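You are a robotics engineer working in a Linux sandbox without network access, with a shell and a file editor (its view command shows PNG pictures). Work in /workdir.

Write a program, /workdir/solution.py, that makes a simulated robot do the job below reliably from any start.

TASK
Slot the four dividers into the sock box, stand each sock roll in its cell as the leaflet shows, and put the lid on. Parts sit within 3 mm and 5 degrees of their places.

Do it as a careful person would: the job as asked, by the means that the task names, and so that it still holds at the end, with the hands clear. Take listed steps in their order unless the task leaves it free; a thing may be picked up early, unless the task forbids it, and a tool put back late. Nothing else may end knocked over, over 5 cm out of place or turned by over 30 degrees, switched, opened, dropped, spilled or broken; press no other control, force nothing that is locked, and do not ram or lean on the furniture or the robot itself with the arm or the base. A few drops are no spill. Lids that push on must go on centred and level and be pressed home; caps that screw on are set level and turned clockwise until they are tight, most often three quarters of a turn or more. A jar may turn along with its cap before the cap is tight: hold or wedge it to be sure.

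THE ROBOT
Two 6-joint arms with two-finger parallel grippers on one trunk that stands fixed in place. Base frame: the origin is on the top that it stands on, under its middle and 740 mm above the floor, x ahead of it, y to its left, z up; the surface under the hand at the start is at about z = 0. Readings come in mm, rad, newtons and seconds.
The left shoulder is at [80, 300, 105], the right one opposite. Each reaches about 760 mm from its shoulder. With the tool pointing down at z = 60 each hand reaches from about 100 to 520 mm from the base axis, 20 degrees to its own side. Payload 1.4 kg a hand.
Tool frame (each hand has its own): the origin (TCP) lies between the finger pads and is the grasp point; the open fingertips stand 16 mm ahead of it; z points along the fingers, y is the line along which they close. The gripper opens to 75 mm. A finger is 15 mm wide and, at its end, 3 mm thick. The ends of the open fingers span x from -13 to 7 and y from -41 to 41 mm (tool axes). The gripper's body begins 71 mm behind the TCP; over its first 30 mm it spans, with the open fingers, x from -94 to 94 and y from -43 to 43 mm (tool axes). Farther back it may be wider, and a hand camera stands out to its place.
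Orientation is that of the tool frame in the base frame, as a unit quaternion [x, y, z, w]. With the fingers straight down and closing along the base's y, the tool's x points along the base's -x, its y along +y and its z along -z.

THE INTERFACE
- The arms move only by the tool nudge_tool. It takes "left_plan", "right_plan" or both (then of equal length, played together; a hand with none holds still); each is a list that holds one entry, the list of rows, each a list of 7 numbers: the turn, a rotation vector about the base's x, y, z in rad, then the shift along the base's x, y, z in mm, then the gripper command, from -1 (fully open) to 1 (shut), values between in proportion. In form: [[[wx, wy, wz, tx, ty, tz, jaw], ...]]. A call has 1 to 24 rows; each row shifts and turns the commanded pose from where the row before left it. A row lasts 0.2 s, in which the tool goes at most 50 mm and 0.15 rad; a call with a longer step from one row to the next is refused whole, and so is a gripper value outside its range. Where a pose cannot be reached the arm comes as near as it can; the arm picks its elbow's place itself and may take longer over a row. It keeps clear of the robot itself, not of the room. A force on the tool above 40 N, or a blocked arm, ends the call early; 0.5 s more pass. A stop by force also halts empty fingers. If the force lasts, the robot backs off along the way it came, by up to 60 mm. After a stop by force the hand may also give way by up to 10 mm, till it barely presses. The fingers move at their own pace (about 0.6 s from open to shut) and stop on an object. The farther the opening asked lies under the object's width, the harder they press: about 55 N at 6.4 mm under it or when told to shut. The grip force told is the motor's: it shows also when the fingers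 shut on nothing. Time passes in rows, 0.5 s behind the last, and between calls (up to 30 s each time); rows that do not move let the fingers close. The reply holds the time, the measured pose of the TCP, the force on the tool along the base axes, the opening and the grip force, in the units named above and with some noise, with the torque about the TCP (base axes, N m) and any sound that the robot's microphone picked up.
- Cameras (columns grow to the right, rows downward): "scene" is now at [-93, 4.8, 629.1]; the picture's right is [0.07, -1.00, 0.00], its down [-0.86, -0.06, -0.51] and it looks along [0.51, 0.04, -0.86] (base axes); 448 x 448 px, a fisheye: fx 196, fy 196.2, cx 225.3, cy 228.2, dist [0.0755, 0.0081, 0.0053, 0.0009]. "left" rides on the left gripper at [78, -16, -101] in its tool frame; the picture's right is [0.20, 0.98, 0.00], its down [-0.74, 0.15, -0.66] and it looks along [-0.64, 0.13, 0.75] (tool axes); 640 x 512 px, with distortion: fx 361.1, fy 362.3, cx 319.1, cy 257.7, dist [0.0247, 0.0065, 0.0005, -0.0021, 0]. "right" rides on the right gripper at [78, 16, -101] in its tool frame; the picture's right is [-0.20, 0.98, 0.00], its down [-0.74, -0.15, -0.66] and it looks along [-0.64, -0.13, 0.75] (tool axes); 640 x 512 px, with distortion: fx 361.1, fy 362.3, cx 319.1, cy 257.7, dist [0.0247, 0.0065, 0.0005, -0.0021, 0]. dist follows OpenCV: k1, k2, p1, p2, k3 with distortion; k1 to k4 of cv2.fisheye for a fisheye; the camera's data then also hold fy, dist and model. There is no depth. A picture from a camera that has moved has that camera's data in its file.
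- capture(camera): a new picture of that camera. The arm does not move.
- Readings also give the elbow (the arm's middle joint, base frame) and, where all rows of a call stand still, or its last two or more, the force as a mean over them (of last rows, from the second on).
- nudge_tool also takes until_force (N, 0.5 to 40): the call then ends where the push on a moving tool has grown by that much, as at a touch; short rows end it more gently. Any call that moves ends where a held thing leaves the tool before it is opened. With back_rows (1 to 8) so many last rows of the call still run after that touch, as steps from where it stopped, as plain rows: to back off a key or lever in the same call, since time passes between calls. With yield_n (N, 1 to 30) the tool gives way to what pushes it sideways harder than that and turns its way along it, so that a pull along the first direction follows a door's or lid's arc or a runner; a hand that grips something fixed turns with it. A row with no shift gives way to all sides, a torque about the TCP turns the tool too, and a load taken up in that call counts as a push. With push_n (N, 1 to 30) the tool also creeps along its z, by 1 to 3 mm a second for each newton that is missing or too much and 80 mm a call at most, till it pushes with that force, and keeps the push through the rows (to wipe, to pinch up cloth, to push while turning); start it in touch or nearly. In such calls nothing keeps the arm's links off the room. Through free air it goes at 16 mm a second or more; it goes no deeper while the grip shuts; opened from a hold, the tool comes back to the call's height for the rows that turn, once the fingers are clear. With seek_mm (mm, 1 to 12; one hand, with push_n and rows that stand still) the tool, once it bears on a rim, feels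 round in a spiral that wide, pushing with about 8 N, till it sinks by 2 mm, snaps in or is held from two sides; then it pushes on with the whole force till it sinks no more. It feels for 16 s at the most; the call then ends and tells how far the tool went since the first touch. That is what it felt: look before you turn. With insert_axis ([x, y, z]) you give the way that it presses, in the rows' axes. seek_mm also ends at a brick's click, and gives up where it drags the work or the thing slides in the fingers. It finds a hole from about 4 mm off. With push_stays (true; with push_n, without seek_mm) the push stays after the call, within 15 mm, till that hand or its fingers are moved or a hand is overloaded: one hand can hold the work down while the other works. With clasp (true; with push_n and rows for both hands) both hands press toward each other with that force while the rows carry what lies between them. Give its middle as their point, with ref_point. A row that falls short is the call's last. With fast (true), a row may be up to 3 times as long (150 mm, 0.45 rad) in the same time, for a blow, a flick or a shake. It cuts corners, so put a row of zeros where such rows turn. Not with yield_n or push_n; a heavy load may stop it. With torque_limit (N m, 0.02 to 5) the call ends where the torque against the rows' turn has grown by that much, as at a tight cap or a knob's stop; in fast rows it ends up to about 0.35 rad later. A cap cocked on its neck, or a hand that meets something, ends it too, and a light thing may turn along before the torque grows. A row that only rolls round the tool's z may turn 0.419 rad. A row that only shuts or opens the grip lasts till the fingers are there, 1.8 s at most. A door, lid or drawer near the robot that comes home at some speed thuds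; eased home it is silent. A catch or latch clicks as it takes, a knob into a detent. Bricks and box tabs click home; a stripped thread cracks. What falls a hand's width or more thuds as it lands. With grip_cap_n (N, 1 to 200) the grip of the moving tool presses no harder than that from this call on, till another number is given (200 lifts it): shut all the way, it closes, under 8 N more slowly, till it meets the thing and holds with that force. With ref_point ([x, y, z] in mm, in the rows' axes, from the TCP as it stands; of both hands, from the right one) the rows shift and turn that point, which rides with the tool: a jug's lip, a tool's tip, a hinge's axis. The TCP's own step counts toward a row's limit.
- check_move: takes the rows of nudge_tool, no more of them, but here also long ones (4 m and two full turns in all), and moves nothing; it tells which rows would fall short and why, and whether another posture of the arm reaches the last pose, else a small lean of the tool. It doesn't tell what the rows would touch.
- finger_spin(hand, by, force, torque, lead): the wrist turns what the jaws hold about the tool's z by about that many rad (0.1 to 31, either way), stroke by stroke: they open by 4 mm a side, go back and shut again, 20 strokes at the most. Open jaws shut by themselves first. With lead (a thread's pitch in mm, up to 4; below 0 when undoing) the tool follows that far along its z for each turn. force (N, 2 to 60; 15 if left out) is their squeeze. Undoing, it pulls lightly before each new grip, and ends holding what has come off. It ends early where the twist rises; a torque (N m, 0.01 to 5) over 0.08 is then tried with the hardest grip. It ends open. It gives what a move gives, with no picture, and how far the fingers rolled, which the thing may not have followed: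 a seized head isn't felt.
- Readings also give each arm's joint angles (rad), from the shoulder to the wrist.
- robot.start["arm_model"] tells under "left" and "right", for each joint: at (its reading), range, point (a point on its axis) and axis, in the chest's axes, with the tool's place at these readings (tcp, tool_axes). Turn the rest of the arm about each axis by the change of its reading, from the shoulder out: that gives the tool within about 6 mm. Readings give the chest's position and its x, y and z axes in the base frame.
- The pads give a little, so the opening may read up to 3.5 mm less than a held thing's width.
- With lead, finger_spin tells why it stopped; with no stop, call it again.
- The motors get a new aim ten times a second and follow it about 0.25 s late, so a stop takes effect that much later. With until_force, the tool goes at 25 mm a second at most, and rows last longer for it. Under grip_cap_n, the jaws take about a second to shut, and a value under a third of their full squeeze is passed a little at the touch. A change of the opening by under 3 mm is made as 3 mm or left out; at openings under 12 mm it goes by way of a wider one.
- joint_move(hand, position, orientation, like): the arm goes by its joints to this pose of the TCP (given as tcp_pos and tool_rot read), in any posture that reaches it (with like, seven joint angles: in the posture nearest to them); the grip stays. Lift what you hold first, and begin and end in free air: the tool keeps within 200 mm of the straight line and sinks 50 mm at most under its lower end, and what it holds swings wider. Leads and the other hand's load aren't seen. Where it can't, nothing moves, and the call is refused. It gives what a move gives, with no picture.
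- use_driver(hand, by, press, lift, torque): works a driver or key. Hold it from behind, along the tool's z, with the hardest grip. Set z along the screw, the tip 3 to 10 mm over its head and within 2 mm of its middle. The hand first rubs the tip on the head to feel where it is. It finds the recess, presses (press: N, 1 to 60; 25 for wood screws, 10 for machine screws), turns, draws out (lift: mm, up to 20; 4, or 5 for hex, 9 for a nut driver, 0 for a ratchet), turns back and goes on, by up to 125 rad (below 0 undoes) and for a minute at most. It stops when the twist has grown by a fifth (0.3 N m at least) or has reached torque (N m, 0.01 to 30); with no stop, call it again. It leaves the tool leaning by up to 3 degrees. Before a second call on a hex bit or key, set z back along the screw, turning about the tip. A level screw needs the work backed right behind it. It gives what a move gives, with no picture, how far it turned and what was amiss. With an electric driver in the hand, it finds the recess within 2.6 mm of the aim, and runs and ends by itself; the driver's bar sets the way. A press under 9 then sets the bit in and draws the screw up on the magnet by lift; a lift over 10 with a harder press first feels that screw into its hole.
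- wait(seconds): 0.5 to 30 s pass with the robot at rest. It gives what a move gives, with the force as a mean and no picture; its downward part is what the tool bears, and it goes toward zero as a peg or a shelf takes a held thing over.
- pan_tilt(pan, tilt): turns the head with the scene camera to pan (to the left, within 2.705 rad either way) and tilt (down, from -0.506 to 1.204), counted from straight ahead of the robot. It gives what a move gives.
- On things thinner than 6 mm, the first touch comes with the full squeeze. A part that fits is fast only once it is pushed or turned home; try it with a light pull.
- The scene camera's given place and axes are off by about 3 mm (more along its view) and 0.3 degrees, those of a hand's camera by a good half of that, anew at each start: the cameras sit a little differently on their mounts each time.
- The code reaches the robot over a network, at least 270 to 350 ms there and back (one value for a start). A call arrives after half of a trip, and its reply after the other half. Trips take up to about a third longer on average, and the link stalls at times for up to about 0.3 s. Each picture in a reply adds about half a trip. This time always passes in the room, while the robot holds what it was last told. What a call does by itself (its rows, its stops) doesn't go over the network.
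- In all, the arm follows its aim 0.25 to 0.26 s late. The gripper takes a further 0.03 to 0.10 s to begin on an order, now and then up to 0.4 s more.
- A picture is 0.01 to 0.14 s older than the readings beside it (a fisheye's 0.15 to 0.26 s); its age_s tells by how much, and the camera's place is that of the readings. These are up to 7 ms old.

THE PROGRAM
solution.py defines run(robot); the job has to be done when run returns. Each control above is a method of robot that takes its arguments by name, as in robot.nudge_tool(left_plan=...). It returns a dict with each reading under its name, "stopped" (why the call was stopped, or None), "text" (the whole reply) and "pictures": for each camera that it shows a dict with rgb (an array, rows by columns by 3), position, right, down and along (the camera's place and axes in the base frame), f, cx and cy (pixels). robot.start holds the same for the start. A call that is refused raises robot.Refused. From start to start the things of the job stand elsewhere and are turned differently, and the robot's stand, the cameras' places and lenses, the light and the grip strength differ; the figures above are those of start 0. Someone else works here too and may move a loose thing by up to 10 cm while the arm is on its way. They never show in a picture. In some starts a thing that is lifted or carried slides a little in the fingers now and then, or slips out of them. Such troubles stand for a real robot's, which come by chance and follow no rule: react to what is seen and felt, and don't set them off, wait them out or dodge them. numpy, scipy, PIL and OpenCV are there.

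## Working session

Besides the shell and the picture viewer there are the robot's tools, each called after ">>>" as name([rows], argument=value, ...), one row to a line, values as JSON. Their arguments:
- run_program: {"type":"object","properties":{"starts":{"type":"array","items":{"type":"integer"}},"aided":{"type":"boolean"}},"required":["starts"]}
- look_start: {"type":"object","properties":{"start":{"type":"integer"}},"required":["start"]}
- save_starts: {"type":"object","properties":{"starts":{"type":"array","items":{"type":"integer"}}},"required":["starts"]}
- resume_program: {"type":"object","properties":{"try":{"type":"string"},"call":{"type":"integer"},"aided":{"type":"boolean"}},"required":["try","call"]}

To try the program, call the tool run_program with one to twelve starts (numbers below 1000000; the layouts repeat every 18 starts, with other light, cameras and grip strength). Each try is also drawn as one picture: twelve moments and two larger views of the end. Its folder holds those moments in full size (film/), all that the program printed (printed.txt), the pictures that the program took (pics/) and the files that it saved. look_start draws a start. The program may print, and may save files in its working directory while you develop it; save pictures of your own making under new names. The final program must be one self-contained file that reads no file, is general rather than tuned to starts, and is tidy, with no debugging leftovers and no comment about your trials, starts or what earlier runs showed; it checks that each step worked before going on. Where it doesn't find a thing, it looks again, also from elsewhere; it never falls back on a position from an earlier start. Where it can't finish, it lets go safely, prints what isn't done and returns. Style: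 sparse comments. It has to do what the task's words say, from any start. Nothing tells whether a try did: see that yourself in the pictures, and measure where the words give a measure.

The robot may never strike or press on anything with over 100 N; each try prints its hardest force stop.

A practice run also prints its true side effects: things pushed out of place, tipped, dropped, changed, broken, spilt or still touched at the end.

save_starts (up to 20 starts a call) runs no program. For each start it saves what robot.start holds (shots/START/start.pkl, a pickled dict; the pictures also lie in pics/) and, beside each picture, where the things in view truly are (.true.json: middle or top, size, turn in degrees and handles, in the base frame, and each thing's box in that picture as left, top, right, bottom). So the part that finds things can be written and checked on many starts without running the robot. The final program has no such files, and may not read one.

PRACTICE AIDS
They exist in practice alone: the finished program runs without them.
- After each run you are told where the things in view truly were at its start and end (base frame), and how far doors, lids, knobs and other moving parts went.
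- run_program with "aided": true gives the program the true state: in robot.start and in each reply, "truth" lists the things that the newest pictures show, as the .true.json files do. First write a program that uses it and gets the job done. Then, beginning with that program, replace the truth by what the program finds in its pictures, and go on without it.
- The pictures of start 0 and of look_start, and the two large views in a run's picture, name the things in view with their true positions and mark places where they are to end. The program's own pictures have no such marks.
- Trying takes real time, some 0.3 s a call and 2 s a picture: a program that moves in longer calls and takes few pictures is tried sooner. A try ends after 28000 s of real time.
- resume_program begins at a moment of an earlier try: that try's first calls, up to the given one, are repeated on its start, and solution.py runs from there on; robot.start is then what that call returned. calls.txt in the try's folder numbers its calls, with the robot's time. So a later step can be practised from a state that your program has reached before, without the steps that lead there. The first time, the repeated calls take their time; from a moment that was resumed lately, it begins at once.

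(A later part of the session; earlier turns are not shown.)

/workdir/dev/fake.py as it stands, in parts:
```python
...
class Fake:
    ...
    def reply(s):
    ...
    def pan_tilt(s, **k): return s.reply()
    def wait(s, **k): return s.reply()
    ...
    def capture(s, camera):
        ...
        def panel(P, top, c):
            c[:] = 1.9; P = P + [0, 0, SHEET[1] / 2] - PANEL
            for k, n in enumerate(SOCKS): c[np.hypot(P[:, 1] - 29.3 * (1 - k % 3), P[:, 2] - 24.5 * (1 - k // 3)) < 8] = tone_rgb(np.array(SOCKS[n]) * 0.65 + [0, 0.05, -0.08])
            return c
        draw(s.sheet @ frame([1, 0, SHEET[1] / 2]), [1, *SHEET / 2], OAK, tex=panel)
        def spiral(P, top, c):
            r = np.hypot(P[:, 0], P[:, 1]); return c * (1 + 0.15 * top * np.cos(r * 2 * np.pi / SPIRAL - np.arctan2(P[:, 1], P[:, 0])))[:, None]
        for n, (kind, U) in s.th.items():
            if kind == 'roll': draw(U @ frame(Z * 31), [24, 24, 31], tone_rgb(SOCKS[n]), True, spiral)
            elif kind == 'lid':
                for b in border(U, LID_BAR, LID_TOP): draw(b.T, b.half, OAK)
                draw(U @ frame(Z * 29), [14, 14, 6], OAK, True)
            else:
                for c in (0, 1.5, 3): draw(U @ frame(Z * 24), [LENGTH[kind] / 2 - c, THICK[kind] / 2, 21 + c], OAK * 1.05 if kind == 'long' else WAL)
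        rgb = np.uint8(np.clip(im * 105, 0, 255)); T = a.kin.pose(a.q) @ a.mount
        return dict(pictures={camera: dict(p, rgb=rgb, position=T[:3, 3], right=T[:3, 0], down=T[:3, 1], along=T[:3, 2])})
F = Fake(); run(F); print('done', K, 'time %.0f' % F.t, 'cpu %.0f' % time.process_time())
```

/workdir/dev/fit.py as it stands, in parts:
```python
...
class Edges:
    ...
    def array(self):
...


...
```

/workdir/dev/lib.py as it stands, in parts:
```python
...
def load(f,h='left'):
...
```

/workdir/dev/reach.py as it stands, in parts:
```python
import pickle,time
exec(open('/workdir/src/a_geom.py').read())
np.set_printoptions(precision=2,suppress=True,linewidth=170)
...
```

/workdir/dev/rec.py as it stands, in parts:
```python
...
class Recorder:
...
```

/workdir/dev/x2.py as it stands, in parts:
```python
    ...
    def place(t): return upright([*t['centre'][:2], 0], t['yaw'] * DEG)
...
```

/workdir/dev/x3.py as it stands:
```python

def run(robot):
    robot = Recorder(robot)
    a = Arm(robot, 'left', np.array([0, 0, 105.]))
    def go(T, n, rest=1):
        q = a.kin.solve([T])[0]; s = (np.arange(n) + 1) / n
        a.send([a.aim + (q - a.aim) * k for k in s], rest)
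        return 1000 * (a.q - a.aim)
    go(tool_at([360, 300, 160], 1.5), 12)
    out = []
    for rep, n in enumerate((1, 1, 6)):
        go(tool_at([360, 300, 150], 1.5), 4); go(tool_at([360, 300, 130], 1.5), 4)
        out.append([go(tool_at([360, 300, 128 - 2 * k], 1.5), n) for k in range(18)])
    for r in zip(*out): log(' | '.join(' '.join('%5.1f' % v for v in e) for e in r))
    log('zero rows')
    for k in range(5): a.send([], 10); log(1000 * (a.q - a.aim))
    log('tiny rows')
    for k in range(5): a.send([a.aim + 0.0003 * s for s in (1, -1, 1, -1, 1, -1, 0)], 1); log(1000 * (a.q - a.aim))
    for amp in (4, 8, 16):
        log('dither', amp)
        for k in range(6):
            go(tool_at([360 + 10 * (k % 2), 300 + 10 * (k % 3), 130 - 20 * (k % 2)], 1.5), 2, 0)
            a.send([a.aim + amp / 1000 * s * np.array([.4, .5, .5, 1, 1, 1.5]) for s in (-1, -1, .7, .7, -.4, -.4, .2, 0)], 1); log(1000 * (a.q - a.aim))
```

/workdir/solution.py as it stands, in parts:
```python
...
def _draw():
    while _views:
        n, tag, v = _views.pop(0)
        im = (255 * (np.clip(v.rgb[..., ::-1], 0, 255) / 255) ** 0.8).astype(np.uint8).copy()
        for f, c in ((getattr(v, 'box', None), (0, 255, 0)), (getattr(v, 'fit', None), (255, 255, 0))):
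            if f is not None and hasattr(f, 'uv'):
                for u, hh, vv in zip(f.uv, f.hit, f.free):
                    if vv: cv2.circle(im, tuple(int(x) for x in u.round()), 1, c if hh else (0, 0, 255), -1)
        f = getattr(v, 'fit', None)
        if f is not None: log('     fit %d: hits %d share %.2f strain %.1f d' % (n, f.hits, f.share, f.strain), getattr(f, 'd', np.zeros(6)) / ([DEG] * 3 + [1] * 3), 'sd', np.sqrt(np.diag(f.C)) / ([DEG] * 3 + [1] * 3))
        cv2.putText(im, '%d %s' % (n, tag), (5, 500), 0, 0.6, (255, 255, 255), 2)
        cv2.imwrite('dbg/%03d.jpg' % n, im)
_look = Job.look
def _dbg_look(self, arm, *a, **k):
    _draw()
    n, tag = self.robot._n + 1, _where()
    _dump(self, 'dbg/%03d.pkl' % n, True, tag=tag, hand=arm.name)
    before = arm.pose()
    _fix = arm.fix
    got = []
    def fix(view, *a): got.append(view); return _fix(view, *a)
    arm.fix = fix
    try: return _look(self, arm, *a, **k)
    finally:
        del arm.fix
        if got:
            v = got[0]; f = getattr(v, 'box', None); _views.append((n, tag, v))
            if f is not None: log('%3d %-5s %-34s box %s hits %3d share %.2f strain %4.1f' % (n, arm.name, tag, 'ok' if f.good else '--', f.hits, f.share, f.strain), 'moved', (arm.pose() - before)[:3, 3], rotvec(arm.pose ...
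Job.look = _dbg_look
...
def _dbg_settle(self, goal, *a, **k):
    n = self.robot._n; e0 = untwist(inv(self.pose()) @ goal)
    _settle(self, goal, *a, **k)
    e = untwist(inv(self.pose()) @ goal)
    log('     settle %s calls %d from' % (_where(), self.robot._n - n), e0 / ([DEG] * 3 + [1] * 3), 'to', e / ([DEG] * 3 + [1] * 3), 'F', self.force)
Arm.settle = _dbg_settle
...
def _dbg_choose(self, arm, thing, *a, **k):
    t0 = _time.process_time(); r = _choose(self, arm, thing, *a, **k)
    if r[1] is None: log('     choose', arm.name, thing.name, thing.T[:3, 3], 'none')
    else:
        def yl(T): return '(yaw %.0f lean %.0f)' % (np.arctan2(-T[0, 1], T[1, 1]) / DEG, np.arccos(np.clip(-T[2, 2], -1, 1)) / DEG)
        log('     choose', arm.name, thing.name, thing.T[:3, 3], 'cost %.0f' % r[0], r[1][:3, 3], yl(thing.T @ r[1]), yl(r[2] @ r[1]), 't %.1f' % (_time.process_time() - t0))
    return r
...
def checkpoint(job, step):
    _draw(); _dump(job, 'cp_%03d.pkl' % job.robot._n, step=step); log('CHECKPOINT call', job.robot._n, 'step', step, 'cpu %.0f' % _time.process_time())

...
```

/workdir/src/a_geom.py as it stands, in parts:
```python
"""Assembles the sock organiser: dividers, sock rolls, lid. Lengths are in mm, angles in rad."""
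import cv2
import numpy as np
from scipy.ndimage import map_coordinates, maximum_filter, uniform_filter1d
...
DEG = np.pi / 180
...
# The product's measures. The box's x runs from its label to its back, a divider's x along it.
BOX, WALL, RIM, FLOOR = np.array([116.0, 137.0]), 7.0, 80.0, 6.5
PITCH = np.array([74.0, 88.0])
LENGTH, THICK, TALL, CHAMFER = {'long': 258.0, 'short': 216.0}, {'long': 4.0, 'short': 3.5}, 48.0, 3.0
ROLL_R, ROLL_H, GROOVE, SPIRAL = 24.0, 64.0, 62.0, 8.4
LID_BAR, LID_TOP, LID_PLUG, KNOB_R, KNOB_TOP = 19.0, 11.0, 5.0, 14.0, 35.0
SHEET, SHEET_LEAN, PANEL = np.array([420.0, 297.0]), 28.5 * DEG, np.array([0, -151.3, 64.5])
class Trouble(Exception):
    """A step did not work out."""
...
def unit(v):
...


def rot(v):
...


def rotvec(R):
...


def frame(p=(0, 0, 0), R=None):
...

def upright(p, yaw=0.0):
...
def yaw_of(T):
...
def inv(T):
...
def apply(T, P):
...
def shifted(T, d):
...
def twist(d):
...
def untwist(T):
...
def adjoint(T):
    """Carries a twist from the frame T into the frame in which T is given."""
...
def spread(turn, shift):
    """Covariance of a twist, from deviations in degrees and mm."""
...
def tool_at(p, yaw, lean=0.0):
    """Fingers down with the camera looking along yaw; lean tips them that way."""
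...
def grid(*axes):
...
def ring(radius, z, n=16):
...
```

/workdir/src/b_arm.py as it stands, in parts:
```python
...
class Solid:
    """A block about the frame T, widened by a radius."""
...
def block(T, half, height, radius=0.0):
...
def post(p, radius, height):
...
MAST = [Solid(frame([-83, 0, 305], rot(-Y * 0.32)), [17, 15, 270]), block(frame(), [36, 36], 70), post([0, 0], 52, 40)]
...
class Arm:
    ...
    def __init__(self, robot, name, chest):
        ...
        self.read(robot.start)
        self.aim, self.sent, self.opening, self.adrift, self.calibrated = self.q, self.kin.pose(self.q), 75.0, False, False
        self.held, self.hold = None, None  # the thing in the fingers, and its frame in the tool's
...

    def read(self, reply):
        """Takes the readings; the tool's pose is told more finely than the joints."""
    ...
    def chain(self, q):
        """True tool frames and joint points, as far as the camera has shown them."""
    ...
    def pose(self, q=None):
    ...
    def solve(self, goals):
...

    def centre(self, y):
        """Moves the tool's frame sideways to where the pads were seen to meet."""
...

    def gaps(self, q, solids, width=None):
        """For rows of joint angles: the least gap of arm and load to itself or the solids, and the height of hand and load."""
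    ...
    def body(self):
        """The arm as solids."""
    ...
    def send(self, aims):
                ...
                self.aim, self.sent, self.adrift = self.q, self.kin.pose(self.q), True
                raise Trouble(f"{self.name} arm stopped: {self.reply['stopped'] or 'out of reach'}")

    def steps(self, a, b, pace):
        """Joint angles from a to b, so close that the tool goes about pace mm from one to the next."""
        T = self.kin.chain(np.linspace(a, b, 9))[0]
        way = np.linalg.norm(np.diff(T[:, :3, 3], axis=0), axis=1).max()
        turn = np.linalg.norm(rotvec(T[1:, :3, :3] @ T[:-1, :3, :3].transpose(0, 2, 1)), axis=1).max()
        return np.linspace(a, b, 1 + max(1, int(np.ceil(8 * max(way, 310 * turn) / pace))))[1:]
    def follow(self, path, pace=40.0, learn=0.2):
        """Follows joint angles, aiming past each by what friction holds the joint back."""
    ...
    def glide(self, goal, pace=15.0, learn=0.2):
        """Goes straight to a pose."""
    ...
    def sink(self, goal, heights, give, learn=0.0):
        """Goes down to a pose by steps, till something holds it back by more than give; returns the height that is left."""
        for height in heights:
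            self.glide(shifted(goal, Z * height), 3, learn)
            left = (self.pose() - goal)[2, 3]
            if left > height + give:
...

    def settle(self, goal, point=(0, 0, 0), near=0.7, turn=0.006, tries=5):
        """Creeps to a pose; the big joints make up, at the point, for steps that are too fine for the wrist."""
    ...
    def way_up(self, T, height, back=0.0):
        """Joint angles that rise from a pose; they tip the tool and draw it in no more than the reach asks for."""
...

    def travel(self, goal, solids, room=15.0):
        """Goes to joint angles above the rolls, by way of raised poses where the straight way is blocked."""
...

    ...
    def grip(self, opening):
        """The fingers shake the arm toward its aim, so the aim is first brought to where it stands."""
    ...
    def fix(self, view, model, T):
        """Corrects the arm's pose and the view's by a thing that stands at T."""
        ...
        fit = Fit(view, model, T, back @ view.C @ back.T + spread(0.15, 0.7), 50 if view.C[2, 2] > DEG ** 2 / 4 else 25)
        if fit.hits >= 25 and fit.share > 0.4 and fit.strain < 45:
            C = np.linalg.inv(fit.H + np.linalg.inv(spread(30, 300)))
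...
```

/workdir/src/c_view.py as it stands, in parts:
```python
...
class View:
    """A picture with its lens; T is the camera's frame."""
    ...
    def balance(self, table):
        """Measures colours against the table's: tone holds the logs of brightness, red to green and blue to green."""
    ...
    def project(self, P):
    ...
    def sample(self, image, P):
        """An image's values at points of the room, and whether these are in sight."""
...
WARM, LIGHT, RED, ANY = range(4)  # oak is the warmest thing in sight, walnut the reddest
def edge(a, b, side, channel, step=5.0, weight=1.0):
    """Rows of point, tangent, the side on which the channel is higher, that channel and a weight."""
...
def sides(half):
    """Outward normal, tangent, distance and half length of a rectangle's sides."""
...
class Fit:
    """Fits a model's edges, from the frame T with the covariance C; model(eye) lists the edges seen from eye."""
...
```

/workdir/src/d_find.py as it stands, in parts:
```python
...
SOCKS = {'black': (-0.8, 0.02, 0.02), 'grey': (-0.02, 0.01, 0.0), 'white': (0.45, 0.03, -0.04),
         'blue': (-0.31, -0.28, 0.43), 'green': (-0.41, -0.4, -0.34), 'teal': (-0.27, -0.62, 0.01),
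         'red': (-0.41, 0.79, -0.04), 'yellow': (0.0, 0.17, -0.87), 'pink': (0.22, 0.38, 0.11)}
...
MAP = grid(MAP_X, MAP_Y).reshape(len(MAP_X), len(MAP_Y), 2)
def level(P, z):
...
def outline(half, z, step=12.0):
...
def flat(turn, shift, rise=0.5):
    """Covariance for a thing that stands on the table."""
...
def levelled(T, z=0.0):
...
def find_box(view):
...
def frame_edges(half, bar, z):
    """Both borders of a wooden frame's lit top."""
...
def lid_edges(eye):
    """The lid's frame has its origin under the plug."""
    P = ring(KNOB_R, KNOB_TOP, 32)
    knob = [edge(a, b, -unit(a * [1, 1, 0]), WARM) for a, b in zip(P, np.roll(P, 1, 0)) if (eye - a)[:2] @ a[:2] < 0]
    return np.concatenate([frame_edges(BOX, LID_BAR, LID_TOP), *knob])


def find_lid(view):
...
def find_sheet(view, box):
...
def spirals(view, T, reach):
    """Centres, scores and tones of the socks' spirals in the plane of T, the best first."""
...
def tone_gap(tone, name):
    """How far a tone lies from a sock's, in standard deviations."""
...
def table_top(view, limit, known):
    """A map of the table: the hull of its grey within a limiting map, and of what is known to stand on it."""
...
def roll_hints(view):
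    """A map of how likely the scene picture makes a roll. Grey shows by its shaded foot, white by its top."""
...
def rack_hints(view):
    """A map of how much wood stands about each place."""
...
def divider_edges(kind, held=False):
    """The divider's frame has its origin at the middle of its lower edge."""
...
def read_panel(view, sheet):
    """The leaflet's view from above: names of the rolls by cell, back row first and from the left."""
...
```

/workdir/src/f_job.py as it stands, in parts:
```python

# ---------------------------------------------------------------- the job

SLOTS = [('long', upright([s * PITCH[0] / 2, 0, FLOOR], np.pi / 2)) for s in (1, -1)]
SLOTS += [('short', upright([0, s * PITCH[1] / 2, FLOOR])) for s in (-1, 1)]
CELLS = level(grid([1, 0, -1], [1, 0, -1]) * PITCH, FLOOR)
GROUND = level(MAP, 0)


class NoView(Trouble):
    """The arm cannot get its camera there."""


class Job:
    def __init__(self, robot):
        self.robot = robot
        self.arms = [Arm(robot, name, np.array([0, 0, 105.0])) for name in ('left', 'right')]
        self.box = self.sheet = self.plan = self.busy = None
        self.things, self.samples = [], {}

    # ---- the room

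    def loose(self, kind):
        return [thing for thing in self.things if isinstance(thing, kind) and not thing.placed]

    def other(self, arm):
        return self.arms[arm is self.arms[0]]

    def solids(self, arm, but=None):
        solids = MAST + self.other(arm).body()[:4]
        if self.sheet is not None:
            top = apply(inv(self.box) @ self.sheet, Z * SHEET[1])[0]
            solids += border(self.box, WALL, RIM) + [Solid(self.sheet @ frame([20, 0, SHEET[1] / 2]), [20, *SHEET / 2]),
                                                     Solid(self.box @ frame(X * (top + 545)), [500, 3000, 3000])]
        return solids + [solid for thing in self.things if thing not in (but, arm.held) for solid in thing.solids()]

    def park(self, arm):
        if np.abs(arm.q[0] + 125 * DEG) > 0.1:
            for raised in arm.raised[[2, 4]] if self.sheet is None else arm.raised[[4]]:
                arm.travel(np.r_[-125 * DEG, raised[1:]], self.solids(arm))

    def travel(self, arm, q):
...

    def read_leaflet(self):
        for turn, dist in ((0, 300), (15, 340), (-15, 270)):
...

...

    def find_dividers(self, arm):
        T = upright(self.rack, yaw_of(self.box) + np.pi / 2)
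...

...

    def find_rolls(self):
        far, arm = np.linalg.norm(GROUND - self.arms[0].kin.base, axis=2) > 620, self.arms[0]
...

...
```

View /tmp/m.png

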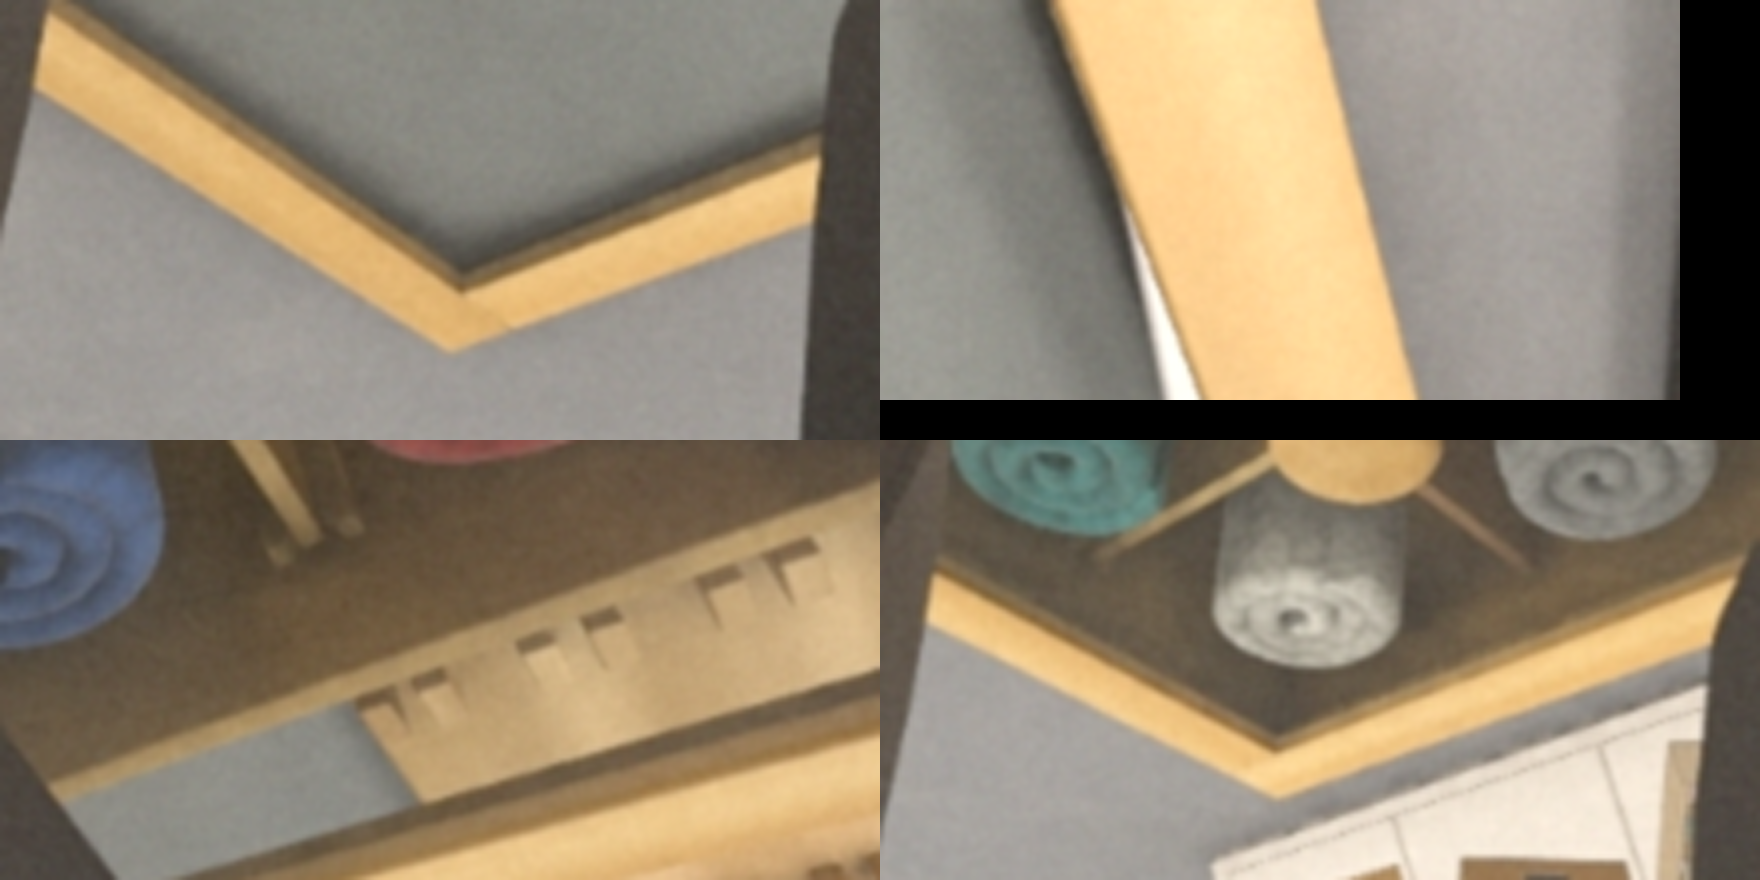

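```bash
cd /workdir && mkdir -p old && cp -r src old/src_020 && python3 - <<'E'
import re
def sub(f,a,b,n=1):
    s=open(f).read(); assert s.count(a)>=1,(f,a); s=s.replace(a,b) if n==0 else s.replace(a,b,n); open(f,'w').write(s)
sub('src/a_geom.py','7.0, 80.0, 6.5','7.0, 80.0, 6.0')
sub('src/a_geom.py','ROLL_R, ROLL_H, GROOVE, SPIRAL = 24.0, 64.0, 62.0, 8.4','ROLL_R, ROLL_H, SPIRAL = 24.0, 64.0, 8.4')
sub('src/d_find.py','''    P = ring(KNOB_R, KNOB_TOP, 32)
    knob = [edge(a, b, -unit(a * [1, 1, 0]), WARM) for a, b in zip(P, np.roll(P, 1, 0)) if (eye - a)[:2] @ a[:2] < 0]
    return np.concatenate([frame_edges(BOX, LID_BAR, LID_TOP), *knob])
''','''    return frame_edges(BOX, LID_BAR, LID_TOP)
''')
sub('src/b_arm.py','''                raise Trouble(f"{self.name} arm stopped: {self.reply['stopped'] or 'out of reach'}")
''','''                raise Trouble(f"{self.name} arm stopped: {self.reply['stopped'] or 'out of reach'}")
            if self.dropped():
                raise Trouble(f'the {self.held} has left the fingers')

    def dropped(self):
        return self.held and self.width < self.held.width / 2 - 0.5
''')
sub('src/b_arm.py','''        for height in heights:
            self.glide(shifted(goal, Z * height), 3, learn)
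''','''        left = heights[0]
        for height in heights:
            height = max(height, left - give - 1.5)
            self.glide(shifted(goal, Z * height), 3, learn)
''')
sub('src/b_arm.py','''    def travel(self, goal''','''    def rise(self, height=95.0):
        """Goes up till hand and load are that high."""
        missing = height - self.gaps([self.q], [])[0, 1]
        if missing > 3:
            self.follow(self.way_up(self.pose(), missing)[1:], 20)

    def travel(self, goal''')
sub('src/b_arm.py','fit.share > 0.4 and fit.strain < 45','fit.share > 0.55 and fit.strain < 45')
sub('src/b_arm.py','''    def centre(self, y):''','''    def forget(self, T, C):
        """Allows for the frame T, which the arm goes by, to be off by the covariance C."""
        A = adjoint(shifted(T, -self.kin.base))
        self.doubt[12:18, 12:18] += A @ C @ A.T
        self.calibrated = False

    def centre(self, y):''')
open('src/e_things.py','w').write('''

# ---------------------------------------------------------------- the parts

PAD = frame([2, 0, -5])  # the tool's frame from the middle of its pads


def border(T, bar, height):
    """The four sides of a frame as big as the box."""
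    return [block(T @ frame(u * (a - bar / 2)), np.abs(u * bar / 2 + t * b)[:2], height) for u, t, a, b in sides(BOX)]


class Part:
    """A part at the frame T. Once it is in the box, seat is the frame in the box's at which it belongs."""
    lift, symmetry = 90, 2

    def __init__(self, name, T):
        self.name, self.T, self.seat, self.checked = name, T, None, False

    def __str__(self):
        return f'{self.name} {type(self).__name__.lower()}'

    def turned(self, T):
        return [T @ upright([0, 0, 0], 2 * np.pi * k / self.symmetry) for k in range(self.symmetry)]


class Divider(Part):
    width, opening, leans = 4.0, 15.0, range(0, 31, 5)

    def __init__(self, kind, T):
        super().__init__(kind, T)
        self.half, self.edges = LENGTH[kind] / 2, divider_edges(kind)
        self.balls = np.c_[grid(np.linspace(3 - self.half, self.half - 3, 15), [0], [3, TALL - 3]), np.full(30, 3)]

    def solids(self):
        return [block(self.T, [self.half, self.width / 2], TALL)]

    def grasps(self, lean):
        """Costs and frames of the tool. The camera has to see the end behind the fingers."""
        return [((60 - end) / 5, upright([0, 0, 0], yaw) @ tool_at([end - self.half, 0, TALL - 14], 0, lean) @ PAD)
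                for yaw in (0, np.pi) for end in (60, 48, 42, 36)]


class Roll(Part):
    width, opening, leans, symmetry = 2 * ROLL_R, 62.0, range(0, 41, 5), 24
    balls = np.r_[np.c_[ring(ROLL_R - 4, 4, 8), np.full(8, 4)], [[0, 0, ROLL_H / 2, ROLL_R]]]
    tones = ()

    def solids(self):
        return [block(self.T, [0, 0], ROLL_H, ROLL_R)]

    def grasps(self, lean):
        return [(cost, tool_at([0, 0, ROLL_H - depth], yaw, lean) @ PAD) for cost, depth in ((0, 15), (20, 6)) for yaw in np.arange(0, 360, 15) * DEG]


class Lid(Part):
    width, opening, leans, lift = 2 * KNOB_R, 54.0, range(0, 46, 5), 30
    balls = np.c_[outline(BOX - 5, 5, 25), np.full(len(outline(BOX - 5, 5, 25)), 6)]
    edges = staticmethod(lid_edges)

    def solids(self):
        return [block(self.T, BOX, LID_TOP), block(self.T, [0, 0], KNOB_TOP, KNOB_R)]

    def grasps(self, lean):
        return [(0, tool_at([0, 0, KNOB_TOP - 6], yaw, lean) @ PAD) for yaw in np.arange(0, 360, 10) * DEG]
''')
open('src/f_job.py','w').write('''

# ---------------------------------------------------------------- the job

SLOTS = [(Divider, 'long', upright([s * PITCH[0] / 2, 0, FLOOR], np.pi / 2)) for s in (1, -1)]
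SLOTS += [(Divider, 'short', upright([0, s * PITCH[1] / 2, FLOOR])) for s in (-1, 1)]
CELLS = [frame(p) for p in level(grid([1, 0, -1], [1, 0, -1]) * PITCH, FLOOR)]
COVER = (Lid, 'box', frame(Z * (RIM - LID_PLUG)))
GROUND = level(MAP, 0)


class NoView(Trouble):
    """The arm cannot get its camera there."""


class Job:
    def __init__(self, robot):
        self.robot, self.rng, self.setbacks = robot, np.random.default_rng(0), 0
        self.left, self.right = self.arms = [Arm(robot, name, np.array([0, 0, 105.0])) for name in ('left', 'right')]
        self.box = self.sheet = self.plan = None
        self.parts, self.fixtures, self.samples, self.box_lost = [], [], {}, True

    # ---- the room

    def loose(self, kind):
        return [part for part in self.parts if isinstance(part, kind) and part.seat is None]

    def seated(self, place):
        return next((part for part in self.parts if part.seat is not None and np.allclose(part.seat[:3, 3], place[:3, 3])), None)

    def replace(self, old, new=()):
        self.parts = [part for part in self.parts if part not in old] + list(new)

    def other(self, arm):
        return self.right if arm is self.left else self.left

    def solids(self, arm, but=None):
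        solids = MAST + self.other(arm).body()[:4] + self.fixtures + ([] if self.box is None else border(self.box, WALL, RIM))
        return solids + [solid for part in self.parts if part not in (but, arm.held) for solid in part.solids()]

    def vary(self, n):
        """Costs that lead to other choices after a setback."""
        return self.rng.random(n) * 8 * self.setbacks

    def park(self, arm):
        if np.abs(arm.q[0] + 125 * DEG) > 0.1:
            for raised in arm.raised[[2, 4]] if self.sheet is None else arm.raised[[4]]:
                arm.travel(np.r_[-125 * DEG, raised[1:]], self.solids(arm))

    def travel(self, arm, q):
        self.park(self.other(arm))
        arm.travel(q, self.solids(arm))

    def survey(self):
        """Looks over the table with the arms out of the way."""
        for pan, tilt in np.roll([(0.3, 1.0), (0.6, 0.9), (0.0, 1.1)], -(self.setbacks // 2), 0).tolist():
            for arm in self.arms:
                self.park(arm)
            self.robot.pan_tilt(pan=pan, tilt=tilt)
            view = View(self.robot.capture(camera='scene')['pictures']['scene'])
            colour = np.median(view.sample(view.rgb, grid(np.arange(60, 260, 8), np.arange(-200, 150, 8), [0]))[0], 0)
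            view.balance(colour)
            view.cover(MAST + self.left.body() + self.right.body())
            if self.box_lost and (T := find_box(view)) is not None:
                self.set_box(T)
            if self.box is None:
                continue
            view.cover([block(self.box, BOX, RIM)])
            if self.sheet is None and (T := find_sheet(view, self.box)) is not None:
                wall = self.box @ frame(X * (apply(inv(self.box) @ T, Z * SHEET[1])[0] + 545))
                self.sheet, self.fixtures = T, [Solid(T @ frame([20, 0, SHEET[1] / 2]), [20, *SHEET / 2]), Solid(wall, [500, 3000, 3000])]
            if not self.seated(COVER[2]) and (T := find_lid(view)) is not None:
                self.replace(self.loose(Lid), [Lid('box', T)])
            lids = [part.solids()[0] for part in self.parts if isinstance(part, Lid)]
            if self.sheet is not None and lids:
                break
        else:
            raise Trouble('box, lid or leaflet not found')
        wood = [block(self.box, BOX, RIM), *lids]
        limit = apply(inv(self.box), GROUND)[..., 0] < (inv(self.box) @ self.sheet)[0, 3] + 100
        self.top = table_top(view, limit, np.min([solid.gap(GROUND) for solid in wood], 0) < 40)
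        view.cover(lids + [Solid(self.sheet @ frame(Z * SHEET[1] / 2), [0, *SHEET / 2])])
        far = np.linalg.norm(MAP - self.box[:2, 3], axis=2) / 2000
        self.rack = GROUND[self.top][(rack_hints(view) - far)[self.top].argmax()]
        self.hints = roll_hints(view) - far
        self.unseen = self.top & (apply(inv(self.sheet), GROUND)[..., 0] < -20) & (wood[0].gap(GROUND + Z * 5) > 20)
        for roll in self.loose(Roll):
            self.unseen &= np.linalg.norm(GROUND - roll.T[:3, 3], axis=2) > 45
        for arm in self.arms:
            self.samples.setdefault(arm.name, [colour])

    def set_box(self, T):
        if self.box is not None:
            T = T @ upright([0, 0, 0], np.pi * (T[:3, 0] @ self.box[:3, 0] < 0))
            for arm in self.arms:
                arm.forget(T, flat(1.5, 7))
            for part in self.parts:
                if part.seat is not None:
                    part.T = T @ inv(self.box) @ part.T
        self.box, self.box_lost = T, False

    # ---- the hands' cameras

    def look(self, arm, need_box=False):
        """Takes a picture, and from it what it shows of the box and the rolls."""
        samples, held = self.samples[arm.name], arm.held
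        view = arm.look(self.robot.capture(camera=arm.name)['pictures'][arm.name], np.median(samples, 0))
        view.bare = view.free.copy()
        view.cover(MAST + self.other(arm).body() + arm.body()[-2:])
        if held:
            held.T = arm.pose() @ arm.hold
            view.cover(border(held.T, LID_BAR, LID_TOP) + held.solids()[1:] if isinstance(held, Lid) else held.solids(), 10)
        P = GROUND[::3, ::3][self.top[::3, ::3]]
        P = P[(block(self.box, BOX, RIM).gap(P + Z) > 60) & (np.linalg.norm(P - view.T[:3, 3], axis=1) < 450)]
        colour, free = view.sample(view.rgb, P)
        grey = free & (np.abs(view.sample(view.tone, P)[0]) < [0.8, 0.2, 0.2]).all(1)
        if grey.sum() > 20 and not isinstance(held, Lid):
            samples += list(colour[grey][::8])
            view.balance(np.median(samples, 0))
        if held or not self.seated(COVER[2]):
            if not arm.fix(view, box_edges, self.box).good and need_box:
                self.box_lost = True
                raise Trouble('the box is not where it was')
        if not held:
            self.note_rolls(view)
        return view

    def note_rolls(self, view):
        free, view.free = view.free, view.bare.copy()
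        view.cover([block(self.box @ frame(Z * ROLL_H), BOX, RIM - ROLL_H), Solid(self.sheet @ frame(Z * 185), [0, SHEET[0] / 2, 115]), MAST[0]])
        eye, seen = view.T[:3, 3], []
        for p, score, tone in spirals(view, frame(level(eye + unit(view.T[:3, 2] * [1, 1, 0]) * 120, ROLL_H)), 280):
            if min(tone_gap(tone, name) for name in SOCKS) < 4:
                near = [roll for roll in self.loose(Roll) if np.linalg.norm((roll.T[:3, 3] - p)[:2]) < 40]
                roll = near[0] if near else Roll(None, None)
                roll.T, roll.tones = frame(level(p, 0)), (*roll.tones, tone)
                self.replace(near, [roll])
                seen.append(roll)
        sight = cv2.erode(view.free & free, np.ones((75, 75)), borderValue=0)

        def plain(P, reach):
            return view.sample(sight, level(P, ROLL_H))[0] * (np.linalg.norm(level(P, ROLL_H) - eye, axis=-1) < reach) > 0

        self.replace([roll for roll in self.loose(Roll) if roll not in seen and plain(roll.T[None, :3, 3], 260)[0]])
        self.unseen &= ~plain(GROUND, 330)
        view.free, view.rolls = free, seen

    def view(self, arm, P, yaw=None, dist=280, angle=26, need_box=False):
        """Looks at a point from about that far, along about that yaw."""
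        if yaw is None:
            yaw = np.arctan2(*(P - arm.kin.base)[1::-1])
        options = grid(np.arange(-180, 180, 12), np.arange(0, 46, 5), [0.8, 0.9, 1, 1.12, 1.25])
        options = options[np.argsort(np.abs(options - [0, 10, 1]) @ [1, 0.5, 100] + 10 * self.vary(len(options)))]
        sight = dist * np.array([-np.sin(angle * DEG), 0.1 * arm.side, np.cos(angle * DEG)])
        self.park(self.other(arm))
        arm.opening = 75.0
        for batch in np.array_split(options, 15):
            poses = [tool_at([0, 0, 0], yaw + turn * DEG, lean * DEG) for turn, lean, _ in batch]
            q = arm.solve([shifted(T, P - apply(T, arm.mount[:3, 3] + k * sight)) for T, k in zip(poses, batch[:, 2])])
            good = (arm.kin.margin(q) > 0.06) & (arm.gaps(q, self.solids(arm)) > [18, ROLL_H + 18]).all(1)
            if good.any():
                self.travel(arm, q[good.argmax()])
                return self.look(arm, need_box)
        raise NoView(f'no view for the {arm.name} arm')

    def calibrate(self, arm):
        """Learns where the arm truly is, from several views of the box."""
        if not arm.calibrated:
            P = apply(self.box, [0, 0, RIM])
            P -= unit((P - arm.kin.base) * [1, 1, 0]) * np.clip(np.linalg.norm(P - arm.kin.base) - 480, 0, 100)
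            for turn in (-5, 50, -60):
                self.view(arm, P, np.arctan2(*(P - arm.kin.base)[1::-1]) + turn * DEG, need_box=True)
            arm.calibrated = True

    def read_leaflet(self):
        if not self.setbacks:
            self.survey()
        self.calibrate(self.left)
        for turn, dist in ((0, 300), (15, 340), (-15, 270)):
            self.plan = read_panel(self.view(self.left, apply(self.sheet, PANEL), yaw_of(self.sheet) + turn * DEG, dist, 20), self.sheet)
            if self.plan:
                return
        self.sheet = None
        raise Trouble('cannot read the leaflet')

    # ---- taking and setting down

    def rate(self, arm, poses, lift, solids, width):
        """What each pose of the tool costs, if it is also to rise straight from there."""
        q = arm.solve(poses)
        margin = np.minimum(arm.kin.margin(q), arm.kin.margin(arm.solve([shifted(T, Z * lift) for T in poses])))
        cost, good = np.full(len(q), np.inf), margin > 0.04
        if good.any():
            gap = (arm.gaps(q[good], solids, width) - [0, 5]).min(1)
            cost[good] = np.where(gap > 0.5, 60 * np.exp(-gap / 4) + 40 * np.exp(-margin[good] / 0.12) + 3 * np.abs(q[good, 4:]).sum(1), np.inf)
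        return cost

    def choose(self, arm, part, T, lift):
        """To set a part down at T: the cost, the tool's frame in the part's and the turn of T that suit the arm best."""
        self.park(self.other(arm))
        best, solids, ends = (np.inf, None, None), self.solids(arm, part), part.turned(T)
        for lean in part.leans:
            if lean / 2 < best[0]:
                costs, grasps = zip(*part.grasps(lean * DEG))
                costs = lean / 2 + self.vary(len(costs)) + costs + self.rate(arm, [part.T @ G for G in grasps], 15, solids, part.opening)
                pairs = [(k, E) for k in np.argsort(costs)[:max(3, 40 // len(ends))] if costs[k] < best[0] for E in ends]
                if pairs:
                    total = costs[[k for k, _ in pairs]] + self.rate(arm, [E @ grasps[k] for k, E in pairs], lift, solids, part.width + 9)
                    k, E = pairs[total.argmin()]
                    best = min(best, (total.min(), grasps[k], E), key=lambda b: b[0])
        return best

    def locate(self, part, view):
        if isinstance(part, Roll):
            found = part in view.rolls
        else:
            fit = Fit(view, part.edges, part.T, spread([0.4, 0.4, 2], [8, 8 if isinstance(part, Lid) else 4, 3]), 40)
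            if found := fit.hits > 40 and fit.share > 0.65:
                part.T = levelled(fit.T, fit.T[2, 3])
        if not found:
            self.replace([part])
            raise Trouble(f'the {part} is not where it was')

    def hover(self, arm, T):
        """Goes to where the camera sees what the tool would grasp at T."""
        arm.opening = 75.0
        options = [arm.way_up(T, 60, back)[-1] for back in (25, 12, 0)]
        self.travel(arm, options[np.minimum(arm.gaps(options, self.solids(arm))[:, 0], 8).argmax()])

    def take(self, arm, part, T, lift):
        """Grasps a part so that it can be set down at T, and returns T as it has to be turned for that."""
        for _ in range(4):
            _, G, end = self.choose(arm, part, T, lift)
            if G is None:
                break
            before = part.T
            self.hover(arm, before @ G)
            self.locate(part, self.look(arm))
            if np.linalg.norm((part.T - before)[:3, 3]) < 12 and self.rate(arm, [part.T @ G], 15, self.solids(arm, part), part.opening)[0] < np.inf:
                self.grasp(arm, part, G, part.opening)
                return end
        raise Trouble(f'no grasp on the {part}')

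    def grasp(self, arm, part, G, opening):
        way = arm.way_up(part.T @ G, 30)
        arm.grip(opening)
        arm.glide(arm.pose(way[-1]))
        arm.settle(arm.pose(way[-1]), near=1.5, turn=0.012)
        arm.follow(way[-3::-2], 12)
        arm.settle(part.T @ G, near=0.8, turn=0.008)
        arm.grip(0.0)
        if abs(arm.width + 1 - part.width) > 1.5 + part.width / 12:
            arm.grip(opening)
            raise Trouble(f'the {part} is not in the fingers')
        part.origin, part.taken = part.T, G
        arm.held, arm.hold = part, inv(arm.pose()) @ part.T
        if isinstance(part, Divider):
            arm.hold = twist(untwist(arm.hold @ G) * [0, 1, 0, 1, 0, 1]) @ inv(G)
        else:
            arm.hold[1, 3] -= apply(arm.hold, G[2, 3] * Z)[1]

    def release(self, arm):
        part = arm.held
        part.T = arm.pose() @ arm.hold
        arm.grip(part.width + 9)
        arm.held = None
        arm.rise()

    def in_hand(self, arm, model, C):
        """Measures how the held part sits in the fingers; C tells how it may have slid about them."""
        view, A = self.look(arm), adjoint(frame(inv(arm.hold)[:3, 3]))
        view.free = view.bare
        fit = Fit(view, model, arm.pose() @ arm.hold, A @ C @ A.T, 30)
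        if fit.share > 0.5:
            arm.hold = inv(arm.pose()) @ fit.T

    def carry(self, arm, end):
        """Sets the held part down, by feel for the height."""
        T = end @ inv(arm.hold)
        if np.linalg.norm((arm.pose() - T)[:2, 3]) > 15:
            arm.rise(92)
            self.travel(arm, arm.way_up(T, 96 - end[2, 3])[-1])
            self.look(arm, arm.held.seat is not None)
        way = arm.way_up(shifted(T, Z * 5), max((arm.pose() - T)[2, 3] - 5, 0))
        arm.follow(way[-2::-1], 15)
        left = arm.sink(T, [2.5, 0, -2.5, -5, -7.5], 1.5)
        arm.settle(shifted(T, Z * (left + 1.5)), arm.hold[:3, 3], 0.6, 0.008, 8)
        self.release(arm)

    # ---- dividers

    def find_dividers(self):
        T = upright(self.rack, yaw_of(self.box) + np.pi / 2)
        T = T @ upright([0, 0, 0], np.pi * (T[:3, 0] @ (self.rack - self.left.kin.base) < 0))
        views = [self.view(self.left, apply(T, [x, y, TALL]), yaw_of(T), 280, 25) for x, y in ((-80, 70), (-30, 0), (-50, -60))]
        found = find_dividers(views, T, lambda P: block(self.box, BOX, RIM).gap(P) > 8)
        self.replace(self.loose(Divider), [Divider(*f) for f in found])

    def pick_divider(self, name, T):
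        if self.setbacks or not any(part.name == name for part in self.loose(Divider)):
            self.find_dividers()
        options = [part for part in self.loose(Divider) if part.name == name]
        return min(options, key=lambda part: self.choose(self.left, part, T, part.lift)[0], default=None)

    def show_end(self, arm, q):
        """Swings the held divider from these joint angles till the camera sees its end against the bare table."""
        options = q + np.outer(sorted(np.arange(-90, 91, 5) * DEG, key=abs), np.eye(6)[0])
        T, end = arm.chain(options)[0], X * np.sign(arm.hold[0, 0]) * (arm.held.half - 10)
        eye, ends = (T @ arm.mount)[:, :3, 3], [(T @ arm.hold @ frame(end + Z * z))[:, :3, 3] for z in (0, TALL)]
        behind = np.array([eye + (P - eye) * (eye[:, 2:] - z) / (eye - P)[:, 2:] for P in ends for z in (5, 40, 75)])
        clear = np.min([solid.gap(behind).min(0) for solid in self.solids(arm) + [block(self.box, BOX, RIM), post(self.rack, 110, 20)]], 0)
        good = (arm.kin.margin(options) > 0.02) & (arm.gaps(options, self.solids(arm))[:, 0] > 12)
        self.travel(arm, options[np.where(good, np.minimum(clear, 12) + self.vary(len(good)), -99).argmax()])

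    def slot(self, arm, end):
        """Brings the held divider in askew, turns it into line and lowers it; it is kept in hand if it sticks."""
        def tool(height, yaw=0.0):
            return end @ upright(Z * (height - FLOOR), yaw) @ inv(arm.hold)

        kind = arm.held.name
        mouth = 55 if kind == 'long' else 31
        arm.glide(shifted(arm.pose(), Z * 15), 10, 0)
        arm.rise(86)
        yaw = max((-15 * DEG, 15 * DEG), key=lambda yaw: arm.kin.margin(arm.solve([tool(92, yaw)]))[0])
        self.show_end(arm, arm.solve([tool(96, yaw)])[0])
        self.in_hand(arm, divider_edges(kind, True), spread([0.3, 2, 0.25], [3, 1.5, 2.5]))
        arm.centre(apply(arm.hold, inv(arm.hold)[:3, 3] * [1, 0, 1])[1])
        self.travel(arm, arm.solve([tool(96, yaw)])[0])
        self.look(arm, need_box=True)
        if arm.sink(tool(0, yaw), [90, 85, 80, 75], 4, 0.4) > 79:
            return
        arm.glide(tool(70, yaw), 10, 0)
        arm.glide(tool(70), 10, 0)
        arm.glide(tool(mouth + 12), 8, 0)
        self.look(arm, need_box=True)
        arm.sink(tool(mouth), [9, 6.5, 4, 2], 4, 0.4)
        if arm.sink(tool(mouth), [0, -2, -4, -7, -11, -16], 4) < -12 and arm.sink(tool(FLOOR), np.arange(mouth - 27, -16, -5), 6) < 6:
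            self.release(arm)

    def slotted(self, arm, part):
        T = self.box @ part.seat
        across = T[:3, 1] * np.sign(T[:3, 1] @ (T[:3, 3] - arm.kin.base))
        view = self.view(arm, apply(T, Z * TALL), np.arctan2(*across[1::-1]), 250, 22, need_box=True)
        fit = Fit(view, part.edges, T, spread([0.1, 2, 0.1], [0.3, 0.3, 5]), 25)
        ends = np.outer([-1, 1], X * part.half)
        part.T = fit.T if fit.share > 0.6 else T
        return fit.share > 0.6 and np.abs(apply(fit.T, ends) - apply(T, ends)).max() < 2.8

    # ---- rolls

    def name_rolls(self):
        """Names the loose rolls by their tones, and returns the names that are left over."""
        rolls, names = self.loose(Roll), [name for name in SOCKS if not any(part.seat is not None and part.name == name for part in self.parts)]
        cost = np.array([tone_gap(np.median(roll.tones, 0) + 0.1 * X, name) for roll in rolls for name in names]).reshape(len(rolls), len(names))
        for roll in rolls:
            roll.name = None
        for i, j in zip(*linear_sum_assignment(np.minimum(cost, 5) ** 2)):
            rolls[i].name = names[j] if cost[i, j] < 4 else None
        return set(names) - {roll.name for roll in rolls}

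    def find_rolls(self):
        far, arm = np.linalg.norm(GROUND - self.left.kin.base, axis=2) > 620, self.left
        while self.name_rolls() and self.unseen.any():
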